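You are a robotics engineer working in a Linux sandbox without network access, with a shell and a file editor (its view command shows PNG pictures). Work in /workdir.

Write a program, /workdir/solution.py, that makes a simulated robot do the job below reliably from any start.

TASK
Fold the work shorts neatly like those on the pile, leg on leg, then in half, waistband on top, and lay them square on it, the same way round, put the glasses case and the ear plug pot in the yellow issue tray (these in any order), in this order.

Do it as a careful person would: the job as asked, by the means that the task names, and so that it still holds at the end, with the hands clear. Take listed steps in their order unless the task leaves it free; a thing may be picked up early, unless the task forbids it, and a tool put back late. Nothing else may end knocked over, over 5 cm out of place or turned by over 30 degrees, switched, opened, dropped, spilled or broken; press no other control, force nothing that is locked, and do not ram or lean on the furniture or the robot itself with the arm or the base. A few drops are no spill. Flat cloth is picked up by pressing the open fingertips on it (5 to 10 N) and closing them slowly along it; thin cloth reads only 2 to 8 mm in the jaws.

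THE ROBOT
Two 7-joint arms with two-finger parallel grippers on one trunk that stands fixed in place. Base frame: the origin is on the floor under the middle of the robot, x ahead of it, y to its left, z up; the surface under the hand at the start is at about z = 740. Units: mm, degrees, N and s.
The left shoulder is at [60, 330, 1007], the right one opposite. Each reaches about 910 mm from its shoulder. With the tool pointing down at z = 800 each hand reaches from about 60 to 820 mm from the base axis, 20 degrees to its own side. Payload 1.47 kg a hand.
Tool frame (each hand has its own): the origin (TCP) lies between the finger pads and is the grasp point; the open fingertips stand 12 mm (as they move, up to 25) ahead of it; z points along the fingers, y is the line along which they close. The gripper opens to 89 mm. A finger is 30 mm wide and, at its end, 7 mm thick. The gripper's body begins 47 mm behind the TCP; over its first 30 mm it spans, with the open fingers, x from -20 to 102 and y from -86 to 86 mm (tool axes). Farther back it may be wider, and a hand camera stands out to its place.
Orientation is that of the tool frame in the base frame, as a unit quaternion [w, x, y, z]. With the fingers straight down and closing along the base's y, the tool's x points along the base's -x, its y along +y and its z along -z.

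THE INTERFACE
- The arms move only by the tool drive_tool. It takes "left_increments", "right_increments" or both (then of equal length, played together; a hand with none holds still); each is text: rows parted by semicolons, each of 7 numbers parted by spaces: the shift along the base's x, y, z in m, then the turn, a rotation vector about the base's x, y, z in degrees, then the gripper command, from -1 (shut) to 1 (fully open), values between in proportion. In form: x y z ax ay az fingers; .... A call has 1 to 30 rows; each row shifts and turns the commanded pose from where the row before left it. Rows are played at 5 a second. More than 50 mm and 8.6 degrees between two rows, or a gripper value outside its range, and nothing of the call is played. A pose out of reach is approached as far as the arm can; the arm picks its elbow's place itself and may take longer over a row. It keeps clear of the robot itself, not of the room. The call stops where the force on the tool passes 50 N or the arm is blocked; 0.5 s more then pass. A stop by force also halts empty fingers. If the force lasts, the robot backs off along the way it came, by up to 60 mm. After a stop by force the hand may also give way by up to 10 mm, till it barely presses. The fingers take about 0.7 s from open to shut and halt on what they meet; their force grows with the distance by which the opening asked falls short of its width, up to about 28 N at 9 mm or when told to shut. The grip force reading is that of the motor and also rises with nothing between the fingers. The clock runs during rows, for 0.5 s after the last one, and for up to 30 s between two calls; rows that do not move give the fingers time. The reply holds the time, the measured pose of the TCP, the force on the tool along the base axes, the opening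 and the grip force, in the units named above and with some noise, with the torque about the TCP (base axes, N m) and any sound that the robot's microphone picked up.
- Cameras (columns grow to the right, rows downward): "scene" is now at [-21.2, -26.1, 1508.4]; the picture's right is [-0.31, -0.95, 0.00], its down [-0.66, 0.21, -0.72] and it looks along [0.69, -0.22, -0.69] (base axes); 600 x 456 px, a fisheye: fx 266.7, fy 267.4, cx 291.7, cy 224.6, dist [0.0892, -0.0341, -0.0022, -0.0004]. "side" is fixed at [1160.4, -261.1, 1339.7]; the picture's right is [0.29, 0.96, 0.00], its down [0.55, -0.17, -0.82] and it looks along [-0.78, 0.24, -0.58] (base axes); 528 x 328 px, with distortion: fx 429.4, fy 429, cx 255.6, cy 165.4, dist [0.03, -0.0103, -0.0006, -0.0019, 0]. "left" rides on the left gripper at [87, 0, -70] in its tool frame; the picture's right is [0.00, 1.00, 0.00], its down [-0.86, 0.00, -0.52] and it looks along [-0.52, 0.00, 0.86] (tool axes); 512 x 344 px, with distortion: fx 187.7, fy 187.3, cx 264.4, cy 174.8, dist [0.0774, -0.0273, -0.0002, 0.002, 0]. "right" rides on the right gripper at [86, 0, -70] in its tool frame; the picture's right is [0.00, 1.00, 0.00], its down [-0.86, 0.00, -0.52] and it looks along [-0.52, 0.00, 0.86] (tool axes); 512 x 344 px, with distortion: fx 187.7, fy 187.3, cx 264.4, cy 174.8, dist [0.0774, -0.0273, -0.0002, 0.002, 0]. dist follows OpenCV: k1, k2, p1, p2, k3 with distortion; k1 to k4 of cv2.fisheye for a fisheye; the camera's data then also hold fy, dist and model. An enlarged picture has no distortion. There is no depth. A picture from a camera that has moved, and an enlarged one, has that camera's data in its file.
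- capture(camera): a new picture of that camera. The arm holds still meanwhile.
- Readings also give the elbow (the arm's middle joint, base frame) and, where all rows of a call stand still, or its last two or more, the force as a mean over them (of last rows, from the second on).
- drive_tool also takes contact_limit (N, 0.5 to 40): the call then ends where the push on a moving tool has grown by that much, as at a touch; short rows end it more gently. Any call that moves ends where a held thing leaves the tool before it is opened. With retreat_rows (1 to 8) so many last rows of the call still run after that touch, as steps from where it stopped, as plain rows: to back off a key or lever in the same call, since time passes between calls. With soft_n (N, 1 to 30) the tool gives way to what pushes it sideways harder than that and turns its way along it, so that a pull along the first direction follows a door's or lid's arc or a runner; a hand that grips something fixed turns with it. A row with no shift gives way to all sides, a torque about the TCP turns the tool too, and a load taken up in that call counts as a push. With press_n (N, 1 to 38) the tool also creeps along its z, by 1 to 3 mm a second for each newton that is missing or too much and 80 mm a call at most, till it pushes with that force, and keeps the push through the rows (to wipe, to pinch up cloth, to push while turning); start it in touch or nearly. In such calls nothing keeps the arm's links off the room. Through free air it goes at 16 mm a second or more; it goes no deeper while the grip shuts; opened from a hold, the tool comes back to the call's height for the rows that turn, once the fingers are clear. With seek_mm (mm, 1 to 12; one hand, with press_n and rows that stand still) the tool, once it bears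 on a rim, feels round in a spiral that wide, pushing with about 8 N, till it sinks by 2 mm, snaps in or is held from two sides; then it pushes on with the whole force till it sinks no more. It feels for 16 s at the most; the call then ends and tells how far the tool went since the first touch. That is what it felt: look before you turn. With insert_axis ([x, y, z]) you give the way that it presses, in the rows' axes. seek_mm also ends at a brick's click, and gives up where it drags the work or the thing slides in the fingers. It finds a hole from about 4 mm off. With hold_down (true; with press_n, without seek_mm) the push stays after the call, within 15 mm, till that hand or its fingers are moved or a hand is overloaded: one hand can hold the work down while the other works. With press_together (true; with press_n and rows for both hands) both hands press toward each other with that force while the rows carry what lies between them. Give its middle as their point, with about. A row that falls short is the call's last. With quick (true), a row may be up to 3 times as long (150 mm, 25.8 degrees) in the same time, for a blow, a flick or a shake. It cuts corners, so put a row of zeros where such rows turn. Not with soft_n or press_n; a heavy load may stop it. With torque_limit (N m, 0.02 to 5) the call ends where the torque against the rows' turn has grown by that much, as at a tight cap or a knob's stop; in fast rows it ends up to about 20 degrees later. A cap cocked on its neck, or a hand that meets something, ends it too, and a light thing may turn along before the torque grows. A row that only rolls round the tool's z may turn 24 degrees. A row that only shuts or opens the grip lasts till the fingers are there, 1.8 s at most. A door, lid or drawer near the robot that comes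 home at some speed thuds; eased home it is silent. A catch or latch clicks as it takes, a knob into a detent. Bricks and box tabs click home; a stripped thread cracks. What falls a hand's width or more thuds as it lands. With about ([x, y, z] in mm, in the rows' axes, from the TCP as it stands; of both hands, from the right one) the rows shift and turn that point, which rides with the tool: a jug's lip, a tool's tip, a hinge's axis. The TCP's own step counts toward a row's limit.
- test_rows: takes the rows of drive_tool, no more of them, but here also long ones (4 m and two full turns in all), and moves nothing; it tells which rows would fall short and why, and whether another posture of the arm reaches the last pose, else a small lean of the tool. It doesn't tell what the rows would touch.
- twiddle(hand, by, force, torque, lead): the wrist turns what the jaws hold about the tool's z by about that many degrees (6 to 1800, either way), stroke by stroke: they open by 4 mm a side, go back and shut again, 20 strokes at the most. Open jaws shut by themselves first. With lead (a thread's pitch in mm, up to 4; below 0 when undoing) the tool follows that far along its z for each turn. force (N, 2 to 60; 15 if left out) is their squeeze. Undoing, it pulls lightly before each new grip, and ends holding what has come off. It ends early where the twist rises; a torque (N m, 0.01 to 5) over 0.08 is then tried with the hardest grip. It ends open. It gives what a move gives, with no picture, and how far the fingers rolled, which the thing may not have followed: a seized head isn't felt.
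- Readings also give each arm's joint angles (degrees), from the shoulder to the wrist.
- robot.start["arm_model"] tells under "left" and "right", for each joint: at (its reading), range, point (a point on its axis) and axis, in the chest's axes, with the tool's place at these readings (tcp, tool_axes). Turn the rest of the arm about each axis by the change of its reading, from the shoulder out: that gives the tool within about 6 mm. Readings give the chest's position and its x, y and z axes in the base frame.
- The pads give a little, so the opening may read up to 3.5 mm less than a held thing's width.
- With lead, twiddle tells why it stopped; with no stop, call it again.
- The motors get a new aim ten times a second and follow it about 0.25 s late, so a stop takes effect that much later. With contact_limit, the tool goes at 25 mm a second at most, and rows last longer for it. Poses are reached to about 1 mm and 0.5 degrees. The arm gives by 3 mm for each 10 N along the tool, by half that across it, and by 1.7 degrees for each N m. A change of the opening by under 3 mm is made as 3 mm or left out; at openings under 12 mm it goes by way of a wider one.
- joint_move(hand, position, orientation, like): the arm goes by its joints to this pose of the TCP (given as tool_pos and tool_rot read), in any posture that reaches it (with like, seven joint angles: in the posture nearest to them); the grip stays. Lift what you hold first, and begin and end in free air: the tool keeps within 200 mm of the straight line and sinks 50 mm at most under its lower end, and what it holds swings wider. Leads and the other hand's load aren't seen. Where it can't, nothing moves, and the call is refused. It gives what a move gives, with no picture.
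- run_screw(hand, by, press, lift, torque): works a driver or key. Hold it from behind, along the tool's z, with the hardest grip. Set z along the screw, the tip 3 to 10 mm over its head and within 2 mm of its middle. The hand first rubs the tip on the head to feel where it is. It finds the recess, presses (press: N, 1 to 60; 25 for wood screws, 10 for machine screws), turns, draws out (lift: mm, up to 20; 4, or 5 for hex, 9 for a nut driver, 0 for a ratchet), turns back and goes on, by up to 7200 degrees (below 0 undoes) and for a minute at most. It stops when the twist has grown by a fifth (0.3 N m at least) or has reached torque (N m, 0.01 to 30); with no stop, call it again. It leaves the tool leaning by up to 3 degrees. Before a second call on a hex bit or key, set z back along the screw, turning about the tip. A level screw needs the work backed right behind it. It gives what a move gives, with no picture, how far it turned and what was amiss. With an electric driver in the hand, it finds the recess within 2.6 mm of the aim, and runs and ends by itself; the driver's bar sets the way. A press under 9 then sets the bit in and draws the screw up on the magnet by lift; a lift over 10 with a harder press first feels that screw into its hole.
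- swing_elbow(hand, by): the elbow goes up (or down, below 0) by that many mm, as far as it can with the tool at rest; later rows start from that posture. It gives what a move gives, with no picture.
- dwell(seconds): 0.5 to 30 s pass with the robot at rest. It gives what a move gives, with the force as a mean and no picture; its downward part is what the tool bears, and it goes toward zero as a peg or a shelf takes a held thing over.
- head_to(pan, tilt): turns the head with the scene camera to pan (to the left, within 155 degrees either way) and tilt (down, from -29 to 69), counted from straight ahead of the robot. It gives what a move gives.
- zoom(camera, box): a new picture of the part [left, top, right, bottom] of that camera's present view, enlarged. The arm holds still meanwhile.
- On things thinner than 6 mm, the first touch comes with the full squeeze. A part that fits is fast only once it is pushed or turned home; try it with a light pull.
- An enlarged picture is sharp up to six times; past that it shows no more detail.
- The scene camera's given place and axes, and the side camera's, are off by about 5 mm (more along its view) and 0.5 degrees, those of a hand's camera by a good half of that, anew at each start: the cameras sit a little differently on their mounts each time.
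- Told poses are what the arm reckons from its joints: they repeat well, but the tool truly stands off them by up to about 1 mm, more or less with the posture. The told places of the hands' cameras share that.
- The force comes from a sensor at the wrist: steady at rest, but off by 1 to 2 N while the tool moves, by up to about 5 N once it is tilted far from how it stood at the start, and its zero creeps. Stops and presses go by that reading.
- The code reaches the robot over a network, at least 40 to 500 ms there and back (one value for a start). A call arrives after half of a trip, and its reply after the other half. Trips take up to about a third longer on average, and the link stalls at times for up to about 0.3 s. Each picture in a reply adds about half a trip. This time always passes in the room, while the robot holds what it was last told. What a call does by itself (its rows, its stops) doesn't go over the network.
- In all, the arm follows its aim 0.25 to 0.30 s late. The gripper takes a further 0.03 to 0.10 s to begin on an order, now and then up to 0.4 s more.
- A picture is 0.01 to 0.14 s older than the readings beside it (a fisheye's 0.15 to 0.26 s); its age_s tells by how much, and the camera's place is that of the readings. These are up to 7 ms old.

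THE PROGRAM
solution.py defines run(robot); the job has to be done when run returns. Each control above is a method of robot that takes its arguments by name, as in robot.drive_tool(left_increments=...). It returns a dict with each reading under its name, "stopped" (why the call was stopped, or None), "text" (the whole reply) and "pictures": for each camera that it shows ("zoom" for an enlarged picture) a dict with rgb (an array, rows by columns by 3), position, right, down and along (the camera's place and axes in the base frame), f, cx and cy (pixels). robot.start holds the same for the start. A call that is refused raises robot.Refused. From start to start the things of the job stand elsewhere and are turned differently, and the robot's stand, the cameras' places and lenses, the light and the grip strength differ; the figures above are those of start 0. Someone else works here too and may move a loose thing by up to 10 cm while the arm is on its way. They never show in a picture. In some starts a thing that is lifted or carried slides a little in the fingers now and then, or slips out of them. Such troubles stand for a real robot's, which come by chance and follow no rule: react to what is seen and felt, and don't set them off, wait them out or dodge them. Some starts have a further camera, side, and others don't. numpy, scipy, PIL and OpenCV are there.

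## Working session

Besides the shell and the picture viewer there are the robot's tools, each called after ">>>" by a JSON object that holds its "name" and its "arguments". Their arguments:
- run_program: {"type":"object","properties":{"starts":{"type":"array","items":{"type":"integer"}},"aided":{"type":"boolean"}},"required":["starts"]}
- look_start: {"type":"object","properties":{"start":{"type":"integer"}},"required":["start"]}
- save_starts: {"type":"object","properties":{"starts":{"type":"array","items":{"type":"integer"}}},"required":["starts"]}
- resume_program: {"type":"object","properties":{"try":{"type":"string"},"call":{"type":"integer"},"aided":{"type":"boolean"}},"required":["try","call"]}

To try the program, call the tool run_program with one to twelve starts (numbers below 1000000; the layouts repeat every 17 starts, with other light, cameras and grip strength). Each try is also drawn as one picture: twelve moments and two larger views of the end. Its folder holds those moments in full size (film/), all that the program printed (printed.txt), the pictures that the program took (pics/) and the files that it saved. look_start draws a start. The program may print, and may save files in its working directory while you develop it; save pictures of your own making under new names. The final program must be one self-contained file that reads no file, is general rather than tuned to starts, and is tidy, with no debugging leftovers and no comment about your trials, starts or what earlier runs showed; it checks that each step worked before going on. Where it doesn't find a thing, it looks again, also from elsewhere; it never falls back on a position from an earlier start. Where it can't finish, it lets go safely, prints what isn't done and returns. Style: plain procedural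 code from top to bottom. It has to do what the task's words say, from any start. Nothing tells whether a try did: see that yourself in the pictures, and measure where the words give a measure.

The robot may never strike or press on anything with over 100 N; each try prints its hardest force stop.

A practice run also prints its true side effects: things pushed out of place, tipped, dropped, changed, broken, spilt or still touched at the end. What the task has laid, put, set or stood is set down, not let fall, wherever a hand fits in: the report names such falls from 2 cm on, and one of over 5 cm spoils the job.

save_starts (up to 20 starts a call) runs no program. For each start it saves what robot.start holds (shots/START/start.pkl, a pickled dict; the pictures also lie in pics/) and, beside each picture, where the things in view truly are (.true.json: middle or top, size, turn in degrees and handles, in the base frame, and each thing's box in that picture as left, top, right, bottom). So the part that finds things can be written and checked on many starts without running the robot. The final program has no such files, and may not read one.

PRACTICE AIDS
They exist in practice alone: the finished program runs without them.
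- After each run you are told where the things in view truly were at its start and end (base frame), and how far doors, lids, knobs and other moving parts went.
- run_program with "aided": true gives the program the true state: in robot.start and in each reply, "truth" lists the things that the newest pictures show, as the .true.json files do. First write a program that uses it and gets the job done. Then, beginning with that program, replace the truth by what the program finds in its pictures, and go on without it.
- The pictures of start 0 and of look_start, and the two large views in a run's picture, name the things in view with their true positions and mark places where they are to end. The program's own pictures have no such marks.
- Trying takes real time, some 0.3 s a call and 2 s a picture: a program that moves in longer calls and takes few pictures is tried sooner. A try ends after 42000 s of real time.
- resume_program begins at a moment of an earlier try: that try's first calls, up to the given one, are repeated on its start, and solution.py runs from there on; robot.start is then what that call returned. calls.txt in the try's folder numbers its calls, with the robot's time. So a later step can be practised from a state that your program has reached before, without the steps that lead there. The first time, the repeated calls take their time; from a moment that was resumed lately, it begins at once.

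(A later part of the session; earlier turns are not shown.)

>>> {"name": "run_program", "arguments": {"starts": [51,53,54,55,56,58,59,60,63,67], "aided": true}}

```text
start 51: the program ran to its end; ended at 110 s after 71 calls; force stops 0; side effects: glasses case was let fall 5 cm into its place; picture: runs/020_start51/film.png
truly, at the start (base frame, mm): blue work shorts middle [638.0, -305.0, 743.0], its own corners (two of the hem, then the upper outer ends) [[400.0, 12.0, 747.0], [400.0, -622.0, 746.0], [879.0, -503.0, 747.0], [879.0, -111.0, 751.0]], the middle of its top edge [880.0, -305.0, 742.0], 100% lying open; glasses case middle [502.0, 221.0, 756.0], turned -55.0 degrees; yellow issue tray top [690.0, 115.0, 744.0], turned 0.0 degrees; ear plug pot middle [519.0, 112.0, 756.0], turned -174.0 degrees; issue tray middle [690.0, 115.0, 760.0], turned 0.0 degrees
truly, at the end (base frame, mm): blue work shorts middle [638.0, -305.0, 743.0], its own corners (two of the hem, then the upper outer ends) [[400.0, 12.0, 747.0], [400.0, -622.0, 746.0], [879.0, -503.0, 747.0], [879.0, -111.0, 751.0]], the middle of its top edge [880.0, -305.0, 742.0], 100% lying open; glasses case middle [691.0, 94.0, 760.0], turned -90.0 degrees; yellow issue tray top [690.0, 114.0, 744.0], turned 0.0 degrees; ear plug pot middle [727.0, 151.0, 763.0], turned 5.0 degrees; issue tray middle [690.0, 114.0, 760.0], turned 0.0 degrees; folded work shorts middle [580.0, -823.0, 764.0], turned -90.0 degrees; folded work shorts middle [561.0, -837.0, 748.0], turned -92.0 degrees
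Done: the shorts lie folded on the pile, and the pot and the case are in the tray.

start 53: the program ran to its end; ended at 100 s after 68 calls; force stops 0; side effects: none; picture: runs/020_start53/film.png
truly, at the start (base frame, mm): blue work shorts middle [588.0, -205.0, 743.0], its own corners (two of the hem, then the upper outer ends) [[350.0, 112.0, 747.0], [350.0, -522.0, 746.0], [829.0, -403.0, 747.0], [829.0, -11.0, 751.0]], the middle of its top edge [830.0, -205.0, 742.0], 100% lying open; glasses case middle [447.0, 172.0, 756.0], turned 64.0 degrees; yellow issue tray top [640.0, 215.0, 744.0], turned 0.0 degrees; ear plug pot middle [429.0, 270.0, 756.0], turned 2.0 degrees; issue tray middle [640.0, 215.0, 760.0], turned 0.0 degrees
truly, at the end (base frame, mm): blue work shorts middle [588.0, -205.0, 743.0], its own corners (two of the hem, then the upper outer ends) [[350.0, 112.0, 747.0], [350.0, -522.0, 746.0], [829.0, -403.0, 747.0], [829.0, -11.0, 751.0]], the middle of its top edge [830.0, -205.0, 742.0], 100% lying open; glasses case middle [639.0, 198.0, 760.0], turned 90.0 degrees; yellow issue tray top [640.0, 215.0, 744.0], turned 0.0 degrees; ear plug pot middle [684.0, 254.0, 760.0], turned -34.0 degrees; issue tray middle [640.0, 215.0, 760.0], turned 0.0 degrees; folded work shorts middle [520.0, -724.0, 764.0], turned -92.0 degrees; folded work shorts middle [500.0, -734.0, 748.0], turned -95.0 degrees
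Done: the shorts lie folded on the pile, and the pot and the case are in the tray.

start 54: the program ran to its end; ended at 98 s after 59 calls; force stops 0; side effects: none; picture: runs/020_start54/film.png
truly, at the start (base frame, mm): blue work shorts middle [538.0, -305.0, 743.0], its own corners (two of the hem, then the upper outer ends) [[300.0, 12.0, 747.0], [300.0, -622.0, 746.0], [779.0, -503.0, 747.0], [779.0, -111.0, 751.0]], the middle of its top edge [780.0, -305.0, 742.0], 100% lying open; glasses case middle [352.0, 166.0, 756.0], turned -5.0 degrees; yellow issue tray top [590.0, 115.0, 744.0], turned 0.0 degrees; ear plug pot middle [426.0, 120.0, 756.0], turned -66.0 degrees; issue tray middle [590.0, 115.0, 760.0], turned 0.0 degrees
truly, at the end (base frame, mm): blue work shorts middle [538.0, -305.0, 743.0], its own corners (two of the hem, then the upper outer ends) [[300.0, 12.0, 747.0], [300.0, -622.0, 746.0], [779.0, -503.0, 747.0], [779.0, -111.0, 751.0]], the middle of its top edge [780.0, -305.0, 742.0], 100% lying open; glasses case middle [593.0, 94.0, 760.0], turned -90.0 degrees; yellow issue tray top [590.0, 115.0, 744.0], turned 0.0 degrees; ear plug pot middle [629.0, 148.0, 763.0], turned -156.0 degrees; issue tray middle [590.0, 115.0, 760.0], turned 0.0 degrees; folded work shorts middle [554.0, -798.0, 764.0], turned -88.0 degrees; folded work shorts middle [535.0, -813.0, 748.0], turned -91.0 degrees
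Done: the shorts lie folded on the pile, and the pot and the case are in the tray.

start 55: the program ran to its end; ended at 152 s after 75 calls; force stops 0; side effects: issue plugs was dropped, not set down; ear plug pot was let fall 5 cm into its place; picture: runs/020_start55/film.png
truly, at the start (base frame, mm): blue work shorts middle [638.0, -255.0, 743.0], its own corners (two of the hem, then the upper outer ends) [[400.0, 62.0, 747.0], [400.0, -572.0, 746.0], [879.0, -453.0, 747.0], [879.0, -61.0, 751.0]], the middle of its top edge [880.0, -255.0, 742.0], 100% lying open; glasses case middle [528.0, 270.0, 756.0], turned 175.0 degrees; yellow issue tray top [690.0, 165.0, 744.0], turned 0.0 degrees; ear plug pot middle [526.0, 147.0, 756.0], turned -111.0 degrees; issue tray middle [690.0, 165.0, 760.0], turned 0.0 degrees
truly, at the end (base frame, mm): blue work shorts middle [638.0, -255.0, 743.0], its own corners (two of the hem, then the upper outer ends) [[400.0, 62.0, 747.0], [400.0, -572.0, 746.0], [879.0, -453.0, 747.0], [879.0, -61.0, 751.0]], the middle of its top edge [880.0, -255.0, 742.0], 100% lying open; glasses case middle [687.0, 146.0, 760.0], turned 90.0 degrees; yellow issue tray top [686.0, 165.0, 744.0], turned 0.0 degrees; ear plug pot middle [626.0, 204.0, 760.0], turned -131.0 degrees; issue tray middle [686.0, 165.0, 760.0], turned 0.0 degrees
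Done: the shorts lie folded on the pile, and the pot and the case are in the tray.

start 56: the program ran to its end; ended at 84 s after 59 calls; force stops 0; side effects: none; picture: runs/020_start56/film.png
truly, at the start (base frame, mm): blue work shorts middle [538.0, -305.0, 743.0], its own corners (two of the hem, then the upper outer ends) [[300.0, 12.0, 747.0], [300.0, -622.0, 746.0], [779.0, -503.0, 747.0], [779.0, -111.0, 751.0]], the middle of its top edge [780.0, -305.0, 742.0], 100% lying open; glasses case middle [422.0, 237.0, 756.0], turned -153.0 degrees; yellow issue tray top [590.0, 115.0, 744.0], turned 0.0 degrees; ear plug pot middle [439.0, 43.0, 756.0], turned -63.0 degrees; issue tray middle [590.0, 115.0, 760.0], turned 0.0 degrees
truly, at the end (base frame, mm): blue work shorts middle [538.0, -305.0, 743.0], its own corners (two of the hem, then the upper outer ends) [[300.0, 12.0, 747.0], [300.0, -622.0, 746.0], [779.0, -503.0, 747.0], [779.0, -111.0, 751.0]], the middle of its top edge [780.0, -305.0, 742.0], 100% lying open; glasses case middle [589.0, 96.0, 760.0], turned -90.0 degrees; yellow issue tray top [590.0, 115.0, 744.0], turned 0.0 degrees; ear plug pot middle [632.0, 148.0, 760.0], turned -125.0 degrees; issue tray middle [590.0, 115.0, 760.0], turned 0.0 degrees; folded work shorts middle [564.0, -814.0, 764.0], turned -86.0 degrees; folded work shorts middle [546.0, -827.0, 748.0], turned -89.0 degrees
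Done: the shorts lie folded on the pile, and the pot and the case are in the tray.

start 58: the program ran to its end; ended at 87 s after 57 calls; force stops 0; side effects: none; picture: runs/020_start58/film.png
truly, at the start (base frame, mm): blue work shorts middle [588.0, -305.0, 743.0], its own corners (two of the hem, then the upper outer ends) [[350.0, 12.0, 747.0], [350.0, -622.0, 746.0], [829.0, -503.0, 747.0], [829.0, -111.0, 751.0]], the middle of its top edge [830.0, -305.0, 742.0], 100% lying open; glasses case middle [405.0, 140.0, 756.0], turned -107.0 degrees; yellow issue tray top [640.0, 115.0, 744.0], turned 0.0 degrees; ear plug pot middle [376.0, 256.0, 756.0], turned 99.0 degrees; issue tray middle [640.0, 115.0, 760.0], turned 0.0 degrees
truly, at the end (base frame, mm): blue work shorts middle [588.0, -305.0, 743.0], its own corners (two of the hem, then the upper outer ends) [[350.0, 12.0, 747.0], [350.0, -622.0, 746.0], [829.0, -503.0, 747.0], [829.0, -111.0, 751.0]], the middle of its top edge [830.0, -305.0, 742.0], 100% lying open; glasses case middle [650.0, 94.0, 760.0], turned -91.0 degrees; yellow issue tray top [640.0, 112.0, 744.0], turned 0.0 degrees; ear plug pot middle [683.0, 145.0, 760.0], turned 22.0 degrees; issue tray middle [640.0, 112.0, 760.0], turned 0.0 degrees; folded work shorts middle [547.0, -837.0, 764.0], turned -88.0 degrees; folded work shorts middle [529.0, -851.0, 748.0], turned -90.0 degrees
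Done: the shorts lie folded on the pile, and the pot and the case are in the tray.

start 59: the program ran to its end; ended at 178 s after 106 calls; force stops 0; side effects: none; picture: runs/020_start59/film.png
truly, at the start (base frame, mm): blue work shorts middle [538.0, -205.0, 743.0], its own corners (two of the hem, then the upper outer ends) [[300.0, 112.0, 747.0], [300.0, -522.0, 746.0], [779.0, -403.0, 747.0], [779.0, -11.0, 751.0]], the middle of its top edge [780.0, -205.0, 742.0], 100% lying open; glasses case middle [366.0, 337.0, 756.0], turned -1.0 degrees; yellow issue tray top [590.0, 215.0, 744.0], turned 0.0 degrees; ear plug pot middle [409.0, 211.0, 756.0], turned 97.0 degrees; issue tray middle [590.0, 215.0, 760.0], turned 0.0 degrees
truly, at the end (base frame, mm): blue work shorts middle [538.0, -205.0, 743.0], its own corners (two of the hem, then the upper outer ends) [[300.0, 112.0, 747.0], [300.0, -522.0, 746.0], [779.0, -403.0, 747.0], [779.0, -11.0, 751.0]], the middle of its top edge [780.0, -205.0, 742.0], 100% lying open; glasses case middle [474.0, 259.0, 787.0], turned -58.0 degrees; yellow issue tray top [590.0, 215.0, 744.0], turned 0.0 degrees; ear plug pot middle [631.0, 246.0, 760.0], turned 26.0 degrees; issue tray middle [590.0, 215.0, 760.0], turned 0.0 degrees; folded work shorts middle [511.0, -714.0, 764.0], turned -82.0 degrees; folded work shorts middle [496.0, -725.0, 748.0], turned -85.0 degrees
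Stopped: can't get the glasses case into the tray. Not done: the glasses case in the tray.

start 60: the program ran to its end; ended at 151 s after 80 calls; force stops 0; side effects: none; picture: runs/020_start60/film.png
truly, at the start (base frame, mm): blue work shorts middle [488.0, -255.0, 743.0], its own corners (two of the hem, then the upper outer ends) [[250.0, 62.0, 747.0], [250.0, -572.0, 746.0], [729.0, -453.0, 747.0], [729.0, -61.0, 751.0]], the middle of its top edge [730.0, -255.0, 742.0], 100% lying open; glasses case middle [309.0, 217.0, 756.0], turned 142.0 degrees; yellow issue tray top [540.0, 165.0, 744.0], turned 0.0 degrees; ear plug pot middle [335.0, 98.0, 756.0], turned 153.0 degrees; issue tray middle [540.0, 165.0, 760.0], turned 0.0 degrees
truly, at the end (base frame, mm): blue work shorts middle [488.0, -255.0, 743.0], its own corners (two of the hem, then the upper outer ends) [[250.0, 62.0, 747.0], [250.0, -572.0, 746.0], [729.0, -453.0, 747.0], [729.0, -61.0, 751.0]], the middle of its top edge [730.0, -255.0, 742.0], 100% lying open; glasses case middle [544.0, 145.0, 760.0], turned 91.0 degrees; yellow issue tray top [540.0, 165.0, 744.0], turned 0.0 degrees; ear plug pot middle [595.0, 200.0, 763.0], turned -73.0 degrees; issue tray middle [540.0, 165.0, 760.0], turned 0.0 degrees; folded work shorts middle [457.0, -777.0, 764.0], turned -93.0 degrees; folded work shorts middle [437.0, -786.0, 748.0], turned -95.0 degrees
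Done: the shorts lie folded on the pile, and the pot and the case are in the tray.

start 63: the program ran to its end; ended at 142 s after 91 calls; force stops 0; side effects: none; picture: runs/020_start63/film.png
truly, at the start (base frame, mm): blue work shorts middle [638.0, -355.0, 743.0], its own corners (two of the hem, then the upper outer ends) [[400.0, -38.0, 747.0], [400.0, -672.0, 746.0], [879.0, -553.0, 747.0], [879.0, -161.0, 751.0]], the middle of its top edge [880.0, -355.0, 742.0], 100% lying open; glasses case middle [476.0, 131.0, 756.0], turned -34.0 degrees; yellow issue tray top [690.0, 65.0, 744.0], turned 0.0 degrees; ear plug pot middle [389.0, 11.0, 756.0], turned 172.0 degrees; issue tray middle [690.0, 65.0, 760.0], turned 0.0 degrees
truly, at the end (base frame, mm): blue work shorts middle [638.0, -355.0, 743.0], its own corners (two of the hem, then the upper outer ends) [[400.0, -38.0, 747.0], [400.0, -672.0, 746.0], [879.0, -553.0, 747.0], [879.0, -161.0, 751.0]], the middle of its top edge [880.0, -355.0, 742.0], 100% lying open; glasses case middle [689.0, 46.0, 760.0], turned -89.0 degrees; yellow issue tray top [690.0, 65.0, 744.0], turned 0.0 degrees; ear plug pot middle [731.0, 97.0, 760.0], turned -141.0 degrees; issue tray middle [690.0, 65.0, 760.0], turned 0.0 degrees
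Done: the shorts lie folded on the pile, and the pot and the case are in the tray.

start 67: the program ran to its end; ended at 182 s after 106 calls; force stops 0; side effects: none; picture: runs/020_start67/film.png
truly, at the start (base frame, mm): blue work shorts middle [538.0, -205.0, 743.0], its own corners (two of the hem, then the upper outer ends) [[300.0, 112.0, 747.0], [300.0, -522.0, 746.0], [780.0, -403.0, 747.0], [779.0, -10.0, 751.0]], the middle of its top edge [780.0, -205.0, 742.0], 100% lying open; glasses case middle [448.0, 216.0, 756.0], turned 0.0 degrees; yellow issue tray top [590.0, 215.0, 744.0], turned 0.0 degrees; ear plug pot middle [351.0, 221.0, 756.0], turned -66.0 degrees; issue tray middle [590.0, 215.0, 760.0], turned 0.0 degrees
truly, at the end (base frame, mm): blue work shorts middle [538.0, -205.0, 743.0], its own corners (two of the hem, then the upper outer ends) [[300.0, 112.0, 747.0], [300.0, -522.0, 746.0], [780.0, -403.0, 747.0], [779.0, -10.0, 751.0]], the middle of its top edge [780.0, -205.0, 742.0], 100% lying open; glasses case middle [457.0, 233.0, 756.0], turned -4.0 degrees; yellow issue tray top [590.0, 215.0, 744.0], turned 0.0 degrees; ear plug pot middle [631.0, 250.0, 760.0], turned -136.0 degrees; issue tray middle [590.0, 215.0, 760.0], turned 0.0 degrees; folded work shorts middle [469.0, -742.0, 764.0], turned -90.0 degrees; folded work shorts middle [450.0, -755.0, 748.0], turned -93.0 degrees
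Stopped: can't get the glasses case into the tray. Not done: the glasses case in the tray.
```

```bash
cd /workdir && ls && cat build.sh && wc -l src/*.py && cat src/4_things.py
```

```text
__pycache__
build.sh
dev
pics
runs
shots
solution.py
src
start0
#!/bin/bash
# build.sh dev|final
cd /workdir
if [ "$1" = final ]; then cat src/1_move.py src/2_see.py src/3_shorts.py src/4_things.py | grep -v '# dev$' > solution.py
else cat src/1_move.py src/2_see.py src/3_shorts.py src/4_things.py src/dev.py src/choose.py > solution.py; fi
python3 -m py_compile solution.py && wc -l solution.py
  216 src/1_move.py
  206 src/2_see.py
  251 src/3_shorts.py
  172 src/4_things.py
   22 src/choose.py
   54 src/dev.py
  921 total
# ---------------------------------------------------------------- the small things

# kind: name, height, the colours it is sought by, and the bounds of its length and width in a picture
THINGS = {"tray": ("the yellow tray", 40, ["yellow"], (160, 240), (115, 185)),
          "pot": ("the ear plug pot", 33, ["warm", "orange", "orange and grey"], (24, 58), (22, 55)),
          "case": ("the glasses case", 30, ["dark grey"], (110, 185), (35, 85))}
TRAY_WALL = 14.0

last_seen = {}


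def read_thing(picture, kind):
    """Middle, length, width and direction of the thing, or None."""
    _, height, colours, lengths, widths = THINGS[kind]
    for colour in colours:
        for points in patches(picture, TABLE + height, colour, 400):
            middle, long, wide, angle = box(points)
            solid = len(points) * CELL ** 2 > 0.6 * long * wide
            if lengths[0] < long < lengths[1] and widths[0] < wide < widths[1] and (solid or kind == "tray"):
                return middle, long, wide, angle


def note_things(picture, wanted):
    """Note all things that the picture shows; return the wanted one, if it is among them."""
    found = {kind: thing for kind in THINGS if (thing := read_thing(picture, kind))}
    last_seen.update(found)
    return found.get(wanted)


def from_above(robot, kind, point):
    name, height = THINGS[kind][:2]
    yaw = 180 + np.clip(heading(point - SHOULDER[L][:2]), -45, 45)
    return look(robot, L, at(point, TABLE + height), 280, yaw, lambda p: note_things(p, kind), name)


def locate(robot, kind):
    """Measure the thing with the left camera. Where it isn't near its last place, look round with the head first."""
    if kind in last_seen:
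        try:
            return from_above(robot, kind, last_seen[kind][0])
        except Failed:
            pass
    travel(robot, L, PARK[L])
    for pan, tilt in ((10, 58), (35, 52), (-15, 52)):
        keep(robot.head_to(pan=pan, tilt=tilt))
        if note_things(snap(robot, "scene"), kind):
            return from_above(robot, kind, last_seen[kind][0])
    return from_above(robot, kind, SHOULDER[L][:2] + [390, -130])


def outside(points, thing):
    """How far points lie outside the thing's outline; below 0 inside it."""
    middle, long, wide, angle = thing
    return np.max(abs((points - middle) @ axes(angle).T) - [long / 2, wide / 2], axis=-1)


def best_grip(kind, thing, tray, spread):
    """Room, point and yaw of the grip, across the case or any way round the pot, with most room for the fingers."""
    middle = thing[0]
    outward = 180 + heading(middle - SHOULDER[L][:2])
    yaws = [outward + wrap(thing[3] - outward, 180)] if kind == "case" else outward + np.arange(-90, 91, 10)
    others = [other for name, other in last_seen.items() if name not in (kind, "tray")]
    grips = []
    for yaw in yaws:
        for aside in (0, -5, 5):
            point = middle + aside * way(yaw + 90)
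            fingers = point + [[x, side * (spread / 2 + 10)] for x in (-15, 15) for side in (-1, 1)] @ axes(yaw)
            wall = outside(fingers, tray) if outside(middle, tray) > -7 else -TRAY_WALL - outside(fingers, tray)
            room = min(12, np.min([wall] + [outside(fingers, other) for other in others]))
            grips.append((room - 0.02 * abs(yaw - outward) - 0.3 * abs(aside), point, yaw))
    return max(grips, key=lambda grip: grip[0])


def pick(robot, kind, thing, point, yaw, spread):
    """Grip the thing with the left hand; tell whether the fingers got it."""
    opening[L] = OPEN
    follow(robot, {L: [aim(L, at(point, TABLE + 130), yaw), aim(L, at(point, TABLE + 75), yaw)]})
    again = read_thing(snap(robot, L), kind)
    note("again", again, point, yaw)  # dev
    if again is not None and abs(again[1] - thing[1]) < 12 and np.linalg.norm(again[0] - thing[0]) > 18:
        return False
    opening[L] = spread
    follow(robot, {L: [aim(L, at(point, TABLE + 55), yaw)] * 2})
    if not touch(robot, L, 50, 5) or tip(L)[2] < TABLE + 20:
        set_fingers(robot, [L], min(thing[2], 48) - 16, 4)
        if gap(L) > opening[L] + 3:
            return True
        set_fingers(robot, [L], spread)
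    follow(robot, {L: [shifted(L, 0, 0, 80)]})
    return False


def carry(robot, point, yaw, z):
    """Take what the left hand holds to point at that height, and lower it till it stands; tell how far that was."""
    follow(robot, {L: [shifted(L, 0, 0, z - tip(L)[2]), aim(L, at(point, z), yaw)]}, 25)
    peek(L)  # dev
    touch(robot, L, 85)
    return z - tip(L)[2]


def berth(kind, tray):
    """Where the thing is to stand: the pot toward a corner of the tray, the case along the side away from the pot."""
    ahead, left = axes(tray[3])
    if kind == "pot":
        return tray[0] + 42 * ahead + 32 * left
    return tray[0] - np.copysign(20, left @ (last_seen["pot"][0] - tray[0])) * left


def put_in_tray(robot, kind):
    """Set the thing down in the tray. If it slips on the way, take it up again, also from within the tray."""
    released = inside = False
    for play in (22, 18, 14, 22, 12, 28, 16, 20):
        tray = locate(robot, "tray")
        try:
            thing = locate(robot, kind)
        except Failed:
            if released:  # it is nowhere on the bench, and doesn't stand out against the tray
                return
            raise
        spread = min(thing[2], 50) + play
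        room, point, yaw = best_grip(kind, thing, tray, spread)
        note("found", kind, thing, "room", room, "tray", tray)  # dev
        inside = outside(thing[0], tray) < -20
        if inside and (released or room < -12):
            return
        released = False
        if not pick(robot, kind, thing, point, yaw, spread):
            continue
        inside, z = False, tip(L)[2] + THINGS["tray"][1] + 18
        try:
            released = carry(robot, berth(kind, tray), yaw + wrap(tray[3] + 90 * (kind == "pot") - yaw, 180), z) > 40
            if not released:
                carry(robot, point, yaw, z)
        except Slipped:
            pass
        last_seen[kind] = (tip(L)[:2], *thing[1:])
        set_fingers(robot, [L], min(max(gap(L), thing[2]) + 10, OPEN), 2)
        follow(robot, {L: [pose(L), shifted(L, 0, 0, 90)]}, 20)
    if not (inside or released):
        raise Failed("can't get " + THINGS[kind][0] + " into the tray")


# ---------------------------------------------------------------- the job

def let_go(robot):
    """Set down whatever the hands hold, and take them up."""
    for hand in (L, R):
        try:
            if opening[hand] < gap(hand) - 1:
                for _ in range(3):
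                    if touch(robot, hand, 120):
                        break
            set_fingers(robot, [hand], min(gap(hand) + 25, OPEN), 2)
            follow(robot, {hand: [shifted(hand, 0, 0, max(0, TABLE + 180 - tip(hand)[2]))]}, slack=200)
        except (Failed, robot.Refused):
            continue


def run(robot):
    keep(robot.start)
    steps = [("the shorts, folded and laid on the pile", lambda: fold_shorts(robot)),
             ("the ear plug pot in the tray", lambda: put_in_tray(robot, "pot")),
             ("the glasses case in the tray", lambda: put_in_tray(robot, "case"))]
    steps = choose(robot, steps)  # dev
    for i, (_, step) in enumerate(steps):
        try:
            step()
        except (Failed, robot.Refused) as reason:
            let_go(robot)
            print("Stopped: %s. Not done: %s." % (reason, "; ".join(name for name, _ in steps[i:])))
            return
    print("Done: the shorts lie folded on the pile, and the pot and the case are in the tray.")
```

```bash
cd /workdir && cat src/1_move.py src/2_see.py
```

```text
"""Fold the work shorts, lay them on the pile, then put the ear plug pot and the glasses case in the tray.

Base frame, mm and degrees. A pose is a pair: the TCP's place and a Rotation. A yaw of 180 has the
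hand's camera straight ahead of its fingers. A lean is a level vector: where the fingers point, and by how much.
"""
import cv2
import numpy as np
from scipy.interpolate import CubicHermiteSpline
from scipy.spatial.transform import Rotation
from scipy.stats import theilslopes

L, R = "left", "right"
TABLE = 740.0
OPEN = 88.8
TIP = 25.0
SHOULDER = {L: np.array([60.0, 330.0, 1007.0]), R: np.array([60.0, -330.0, 1007.0])}
DOWN = Rotation.from_quat([0, 1, 0, 0])

readings = {}
opening = {L: OPEN, R: OPEN}
camera_shift = {L: np.zeros(3), R: np.zeros(3)}


class Failed(Exception):
    """A step can't be brought about."""


class Slipped(Failed):
    """What a hand held is gone."""


# ---------------------------------------------------------------- geometry

def way(angle):
    return np.array([np.cos(np.radians(angle)), np.sin(np.radians(angle))])


def heading(vector):
    return np.degrees(np.arctan2(vector[1], vector[0]))


def wrap(angle, period=360):
    return (angle + period / 2) % period - period / 2


def axes(angle):
    """Rows: the directions ahead and to the left in a frame that is turned by that angle."""
    return np.array([way(angle), way(angle + 90)])


def at(point, z):
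    return np.array([point[0], point[1], z], float)


def orientation(yaw, lean=(0, 0)):
    tilt = Rotation.from_rotvec(np.radians([lean[1], -lean[0], 0]))
    return tilt * Rotation.from_euler("z", yaw, degrees=True) * DOWN


def within_reach(hand, offset, point, yaw, lean, outward=None, reach=634):
    """The pose with the tool's point offset at point, leaned further outward until the wrist is in reach."""
    if outward is None:
        outward = heading(point - SHOULDER[hand])
    for more in range(90):
        total = np.array(lean, float) + more * way(outward)
        turn = orientation(yaw, total)
        tcp, z = point - turn.apply(offset), turn.apply([0, 0, 1])
        wrist = tcp - 247 * z - SHOULDER[hand]
        if np.hypot(wrist @ z, np.linalg.norm(np.cross(wrist, z)) - 76) < reach or np.linalg.norm(total) > 60:
            break
    return tcp, turn


def aim(hand, point, yaw, lean=(0, 0), **limits):
    """The pose that has the shut fingertips at point."""
    return within_reach(hand, [0, 0, TIP], np.array(point, float), yaw, lean, **limits)


def view(hand, point, distance, yaw):
    """The pose from which the hand's camera looks down on point, clear of the fingers."""
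    offset = np.array([87, 0, -70]) + distance * np.array([-0.284, 0, 0.959])
    return within_reach(hand, offset, np.array(point, float), yaw, -16 * way(yaw), reach=625)


# ---------------------------------------------------------------- moving

def keep(reply):
    readings.update(reply)
    return reply


def pose(hand):
    w, x, y, z = readings[hand + "_tool_rot"]
    return np.array(readings[hand + "_tool_pos"], float), Rotation.from_quat([x, y, z, w])


def tip(hand):
    tcp, turn = pose(hand)
    return tcp + turn.apply([0, 0, TIP])


def gap(hand):
    return readings[hand + "_finger_gap"]


def shifted(hand, *shift):
    tcp, turn = pose(hand)
    return tcp + shift, turn


def drive(robot, rows, **options):
    """Play each hand's rows of shift (mm), turn (degrees) and opening (mm); tell what stopped them, if anything."""
    texts = {}
    for hand, table in rows.items():
        table = np.array(table, float) / [1000, 1000, 1000, 1, 1, 1, OPEN / 2] - [0, 0, 0, 0, 0, 0, 1]
        texts[hand + "_increments"] = "; ".join(" ".join("%.5f" % v for v in row) for row in table)
    return keep(robot.drive_tool(**texts, **options))["stopped"] or ""


def move(robot, rows, **options):
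    """As drive, for hands that are to keep what they hold."""
    stopped = drive(robot, rows, **options)
    if "left the tool" in stopped:
        raise Slipped("what was held slipped out of the fingers")
    return stopped


def rows_through(paths, step):
    """Rows for each hand through its poses, in step with the other, and for each row the pose it is bound for."""
    rows, bound_for = {hand: [] for hand in paths}, []
    last = {hand: pose(hand) for hand in paths}
    for i in range(len(next(iter(paths.values())))):
        moves = {hand: (path[i][0] - last[hand][0], np.degrees((path[i][1] * last[hand][1].inv()).as_rotvec()))
                 for hand, path in paths.items()}
        count = 1 + int(max(max(np.linalg.norm(s) / step, np.linalg.norm(t) / 8) for s, t in moves.values()))
        for hand, (shift, turn) in moves.items():
            rows[hand] += [[*shift / count, *turn / count, opening[hand]]] * count
            last[hand] = paths[hand][i]
        bound_for += [i] * count
    return rows, bound_for


def follow(robot, paths, step=40, slack=25):
    """Move the hands through their poses. Where an arm is stopped or falls short, it goes on a few times."""
    setbacks = 0
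    while setbacks < 4:
        rows, bound_for = rows_through(paths, step)
        ends = {hand: pose(hand)[0] + np.cumsum(np.array(table)[:30, :3], 0) for hand, table in rows.items()}
        move(robot, {hand: table[:30] for hand, table in rows.items()})
        misses = sum(np.linalg.norm(ends[hand] - pose(hand)[0], axis=1) for hand in paths)
        if misses[-1] < 7 * len(paths):
            if len(bound_for) <= 30:
                return
            done = 29
        else:
            setbacks += 1
            done = int(np.argmin(misses))
        first = bound_for[min(done + 1, len(bound_for) - 1)]
        paths = {hand: path[first:] for hand, path in paths.items()}
    if any(np.linalg.norm(path[-1][0] - pose(hand)[0]) > slack for hand, path in paths.items()):
        raise Failed("an arm doesn't get where it has to go")


def plain_posture(hand, tcp, turn):
    """Roughly the joint angles that reach a pose with the elbow up."""
    wrist = tcp - turn.apply([0, 0, 247]) - SHOULDER[hand]
    out = np.hypot(*wrist[:2]) - 76
    bend = np.degrees(np.arccos(min(np.hypot(out, wrist[2]) / 649, 1)))
    lift, elbow = 80 - heading([out, wrist[2]]) - bend, 23 + 2 * bend
    swing, roll = heading(wrist), wrap(heading(wrist) - heading(turn.apply([1, 0, 0])))
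    side = 1 if hand == R else -1
    return [float(angle) for angle in (side * swing, lift, 0, elbow, 0, 180 - lift - elbow, side * roll)]


def travel(robot, hand, target):
    """Take an empty hand through free air, into the arm's plain posture if there is a way to it."""
    tcp, turn = target
    x, y, z, w = turn.as_quat().tolist()
    try:
        keep(robot.joint_move(hand=hand, position=tcp.tolist(), orientation=[w, x, y, z],
                              like=plain_posture(hand, tcp, turn)))
    except robot.Refused:
        follow(robot, {hand: [target]}, slack=100)


def touch(robot, hand, depth, force=3):
    """Lower the hand by up to that depth; tell whether it met something."""
    rows, _ = rows_through({hand: [shifted(hand, 0, 0, -depth)]}, 5)
    return bool(move(robot, rows, contact_limit=force))


def set_fingers(robot, hands, mm, steps=1, **options):
    rows = {hand: [[0] * 6 + [v] for v in np.linspace(opening[hand], mm, steps + 1)[1:]] for hand in hands}
    opening.update({hand: mm for hand in hands})
    drive(robot, rows, **options)


def pinch(robot, spots, mm, force=7, hover=60, to=0):
    """Press the fingertips, mm apart, on the cloth at each hand's (point, yaw) and close them along it."""
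    paths = {}
    for hand, (point, yaw) in spots.items():
        opening[hand] = mm
        outward = yaw + 180 * (way(yaw) @ (point - SHOULDER[hand][:2]) < 0)
        tcp, turn = aim(hand, at(point, TABLE + 5), yaw, outward=outward, reach=640)
        z = turn.apply([0, 0, 1])
        tcp = tcp + 12 * (mm / OPEN) ** 2.5 * z + [0, 0, 16 + 15 * np.linalg.norm(z[:2])]
        above = aim(hand, at(point, TABLE + 25 + hover), yaw)
        paths[hand] = [above] * (hover > 0) + [(tcp, turn)] * 2
    follow(robot, paths, slack=8)
    for hand in spots:
        if not touch(robot, hand, 35):
            raise Failed("the fingertips don't meet the bench")
    set_fingers(robot, spots, mm, press_n=force)
    set_fingers(robot, spots, to, int((mm - to) / 8), press_n=force)


# ---------------------------------------------------------------- seeing

BENCH_COLOUR = np.array([99, 160, 126], "f")
CELL = 2.0
GRID = np.stack(np.meshgrid(np.arange(60, 1150, CELL), np.arange(-1200, 650, CELL), indexing="ij"), -1)


def project(picture, points):
    """Pixel columns and rows of points; those out of view land far outside the picture."""
    d = points - picture["position"]
    x, y, z = d @ picture["right"], d @ picture["down"], d @ picture["along"]
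    k = picture.get("dist", [0] * 5)
    if picture.get("model") == "fisheye":
        r = np.hypot(x, y) + 1e-9
        t = np.arctan2(r, z)
        s = t * np.polyval([*k[::-1], 1], t * t) / r
        u, v, seen = x * s, y * s, t < 1.2
    else:
        x, y = x / np.maximum(z, 1), y / np.maximum(z, 1)
        r2 = x * x + y * y
        s = np.polyval([k[4], k[1], k[0], 1], r2)
        u = x * s + 2 * k[2] * x * y + k[3] * (r2 + 2 * x * x)
        v = y * s + 2 * k[3] * x * y + k[2] * (r2 + 2 * y * y)
        seen = (z > 1) & (r2 < 3)
    u = picture["cx"] + picture["f"] * u
    v = picture["cy"] + picture.get("fy", picture["f"]) * v
    return np.where(seen, u, -99).astype("f"), np.where(seen, v, -99).astype("f")


def disc(mm):
    n = int(mm / CELL) | 1
    return cv2.getStructuringElement(cv2.MORPH_ELLIPSE, (n, n))


def tidy(mask, mm=6):
    mask = cv2.morphologyEx(mask.astype("uint8"), cv2.MORPH_OPEN, disc(mm))
    return cv2.morphologyEx(mask, cv2.MORPH_CLOSE, disc(mm))


def balanced(rgb):
    """The colours freed of the camera's cast and brightness, by way of the green bench top, unless that is burnt out."""
    r, g, b = rgb.transpose(2, 0, 1)
    bench = rgb[(r < 0.9 * g) & (b < 1.05 * g) & (g > 40)]
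    if len(bench) < 2000:
        return rgb
    seen = np.median(bench[::7], 0)
    return rgb * (BENCH_COLOUR / seen if seen[1] < 250 else 0.6)


def colour_map(picture, z, colour):
    """A mask over GRID: where the picture, laid on the level z, shows that colour."""
    u, v = project(picture, np.dstack([GRID, np.full(GRID.shape[:2], z)]))
    rgb = cv2.remap(np.ascontiguousarray(picture["rgb"]), u, v, cv2.INTER_LINEAR)
    r, g, b = balanced(cv2.GaussianBlur(rgb.astype("f"), (0, 0), 0.7) + 1).transpose(2, 0, 1)
    if colour == "blue":
        deep = tidy((b > 1.25 * g) & (r > 0.6 * g), 10)
        return tidy((b > 1.07 * g) & (cv2.dilate(deep, disc(18)) > 0))
    warm = (b < 0.78 * r) & (r > 0.84 * g) & (r > 60)
    yellow = warm & (g - b > 0.62 * (r - b))
    if colour == "yellow":
        return tidy(yellow)
    green = tidy((r < 0.9 * g) & (b < 0.96 * g) & (g > 40))
    outlines = cv2.findContours(green, cv2.RETR_EXTERNAL, cv2.CHAIN_APPROX_SIMPLE)[0]
    if not outlines:
        return green
    bench = cv2.fillConvexPoly(np.zeros_like(green), cv2.convexHull(max(outlines, key=cv2.contourArea)), 1)
    in_sight = cv2.erode(bench, disc(14)) > 0
    grey = (r > 0.78 * g) & (b > 0.8 * g) & (b < 1.25 * g) & ~warm
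    if "fingertips" in picture:
        columns, rows = picture["fingertips"]
        grey &= (v < rows.min()) | ((u > columns[0]) & (u < columns[1]))
    if colour == "dark grey":
        return tidy(in_sight & grey & (g < 135), 14)
    orange = warm & ~yellow
    return tidy(in_sight & {"warm": warm, "orange": orange, "orange and grey": orange | grey}[colour])


def patches(picture, z, colour, least):
    """The patches of that colour with at least that area, each as its points, the largest first."""
    count, labels, stats, _ = cv2.connectedComponentsWithStats(colour_map(picture, z, colour), connectivity=4)
    areas = stats[:, cv2.CC_STAT_AREA] * CELL ** 2
    return [GRID[labels == i] for i in sorted(range(1, count), key=lambda i: -areas[i]) if areas[i] >= least]


def cloth_at(picture, z, near):
    found = [p for p in patches(picture, z, "blue", 8000) if np.linalg.norm(p - near[:2], axis=1).min() < 100]
    return min(found, key=lambda p: np.linalg.norm(p - near[:2], axis=1).min(), default=None)


def box(points):
    """Middle, length, width and the long side's direction (-90 to 90) of the least rectangle round points."""
    middle, (a, b), angle = cv2.minAreaRect(points.astype("f"))
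    return np.array(middle), max(a, b) + CELL, min(a, b) + CELL, wrap(angle + 90 * (b > a), 180)


def edge(along, across, low, high):
    """Slope and offset of the straight line that bounds points on the side of greatest across."""
    stations = np.arange(low, high, 5.0)
    rim = np.array([(s, across[near].max()) for s in stations if (near := abs(along - s) < 2.5).any()])
    if len(rim) < max(3, 0.6 * len(stations)):
        raise Failed("an edge of the cloth is not in view")
    return theilslopes(rim[:, 1], rim[:, 0], method="joint")[:2]


def read_shorts(picture):
    """The middle of the hem, the direction to the waist and the length of the shorts that lie spread out."""
    for points in patches(picture, TABLE + 5, "blue", 120000):
        mask = np.zeros(GRID.shape[:2], "uint8")
        mask[tuple(np.rint((points - GRID[0, 0]) / CELL).astype(int).T)] = 1
        gaps = tidy(cv2.morphologyEx(mask, cv2.MORPH_CLOSE, disc(110)) > mask, 14)
        count, labels = cv2.connectedComponents(gaps)
        slits = [GRID[labels == i] for i in range(1, count)]
        slit = min((s for s in slits if box(s)[1] > 80), default=None,
                   key=lambda s: np.linalg.norm(s - points.mean(0), axis=1).min())
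        if slit is None:
            continue
        ahead = np.linalg.svd(slit - slit.mean(0), full_matrices=False)[2][0]
        angle = heading(ahead * np.sign(ahead @ (points.mean(0) - slit.mean(0))))
        u, v = axes(angle) @ (points - slit.mean(0)).T
        low, high = np.percentile(u[abs(v) < 120], [0.3, 99.7])
        return slit.mean(0) + low * way(angle), angle, high - low


def read_hem(picture, hem, angle):
    """The middle of the gap between the legs at the hem, and its width a little way up."""
    u, v = axes(angle) @ (GRID[colour_map(picture, TABLE + 4, "blue") > 0] - hem).T
    near = abs(u) < 100
    start = -np.polyval(edge(abs(v[near]), -u[near], 60, 130), 80)
    band = np.sort(v[(abs(u - start - 40) < 15) & (abs(v) < 150)])
    i = np.argmax(np.diff(band)) if len(band) > 1 else None
    if i is not None and 20 < band[i + 1] - band[i] < 120:
        return hem + np.array([start, (band[i] + band[i + 1]) / 2]) @ axes(angle), band[i + 1] - band[i]


def read_waist(picture, waist, angle):
    """The middle of the waistband's outer edge, and the direction square to that edge."""
    points = cloth_at(picture, TABLE + 7, waist)
    if points is None:
        return None
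    u, v = axes(angle) @ (points - waist).T
    angle -= np.degrees(np.arctan(edge(v, u, -140, 140)[0]))
    u, v = axes(angle) @ (points - waist).T
    end = edge(v, u, -60, 60)[1]
    right, left = np.percentile(v[abs(u - end + 60) < 12], [0.5, 99.5])
    if 300 < left - right < 500 and abs(end) < 70:
        return waist + np.array([end, (left + right) / 2]) @ axes(angle), angle


def read_folded(picture, z, near):
    """Of folded shorts: the corner where waistband and long fold meet, that fold's direction, length and width."""
    points = cloth_at(picture, z, near)
    if points is None:
        return None
    angle = wrap(box(points)[3], 90)
    for _ in range(2):
        u, v = axes(angle) @ points.T
        angle += np.degrees(np.arctan(edge(u, v, max(u.min() + 40, u.max() - 270), u.max() - 25)[0]))
    u, v = axes(angle) @ points.T
    left = np.polyval(edge(u, v, u.max() - 220, u.max() - 25), u.max() - 120)
    far = np.polyval(edge(v, u, left - 160, left - 20), left - 90)
    return np.array([far, left]) @ axes(angle), angle, far - np.percentile(u, 0.5), left - np.percentile(v, 0.2)


def camera_error(picture, tcp, turn):
    """How far a hand's camera truly sits from its told place (tool axes), by where it shows the open fingertips."""
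    x, y = np.meshgrid(np.arange(35, -15, -0.25), np.arange(-70, 70, 0.25), indexing="ij")
    plane = np.dstack([x, y, np.full(x.shape, 12.0)])
    u, v = project(picture, tcp + plane @ turn.as_matrix().T)
    blue = cv2.GaussianBlur(cv2.remap(picture["rgb"][..., 2].astype("f"), u, v, cv2.INTER_LINEAR), (0, 0), 1.5)
    dark = blue < (np.percentile(blue, 3) + np.median(blue)) / 2
    tops, insides = [], []
    for side in (-1, 1):
        finger = dark & (side * y > 25)
        if finger.sum() < 1000:
            return None
        tops.append(np.percentile(x[finger], 99.7))
        insides.append(side * np.percentile(side * y[finger & (x > tops[-1] - 15)], 0.7))
    told = turn.inv().apply(picture["position"] - tcp)
    seen = np.array([np.mean(tops), np.mean(insides), 12])
    error = [15, 0, 12] - (seen - told) * OPEN / (insides[1] - insides[0]) - told
    return error if np.linalg.norm(error) < 14 else None


def snap(robot, camera):
    picture = dict(keep(robot.capture(camera=camera))["pictures"][camera])
    if camera in camera_shift:
        tcp, turn = pose(camera)
        picture["position"] = picture["position"] + turn.apply(camera_shift[camera])
        picture["fingertips"] = project(picture, tcp + turn.apply([[20, -40, 12], [20, 40, 12]]))
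    return picture


def look(robot, hand, point, distance, yaw, reader, what):
    """What reader makes of the hand's picture of point; failing that, of pictures from other places."""
    opening[hand] = OPEN
    for scale, swing in ((1, 0), (1.3, 20), (1.15, -20)):
        follow(robot, {hand: [view(hand, point, scale * distance, yaw + swing)]}, slack=150)
        try:
            found = reader(snap(robot, hand))
        except Failed:
            continue
        if found is not None:
            return found
    raise Failed("can't make out " + what)
```

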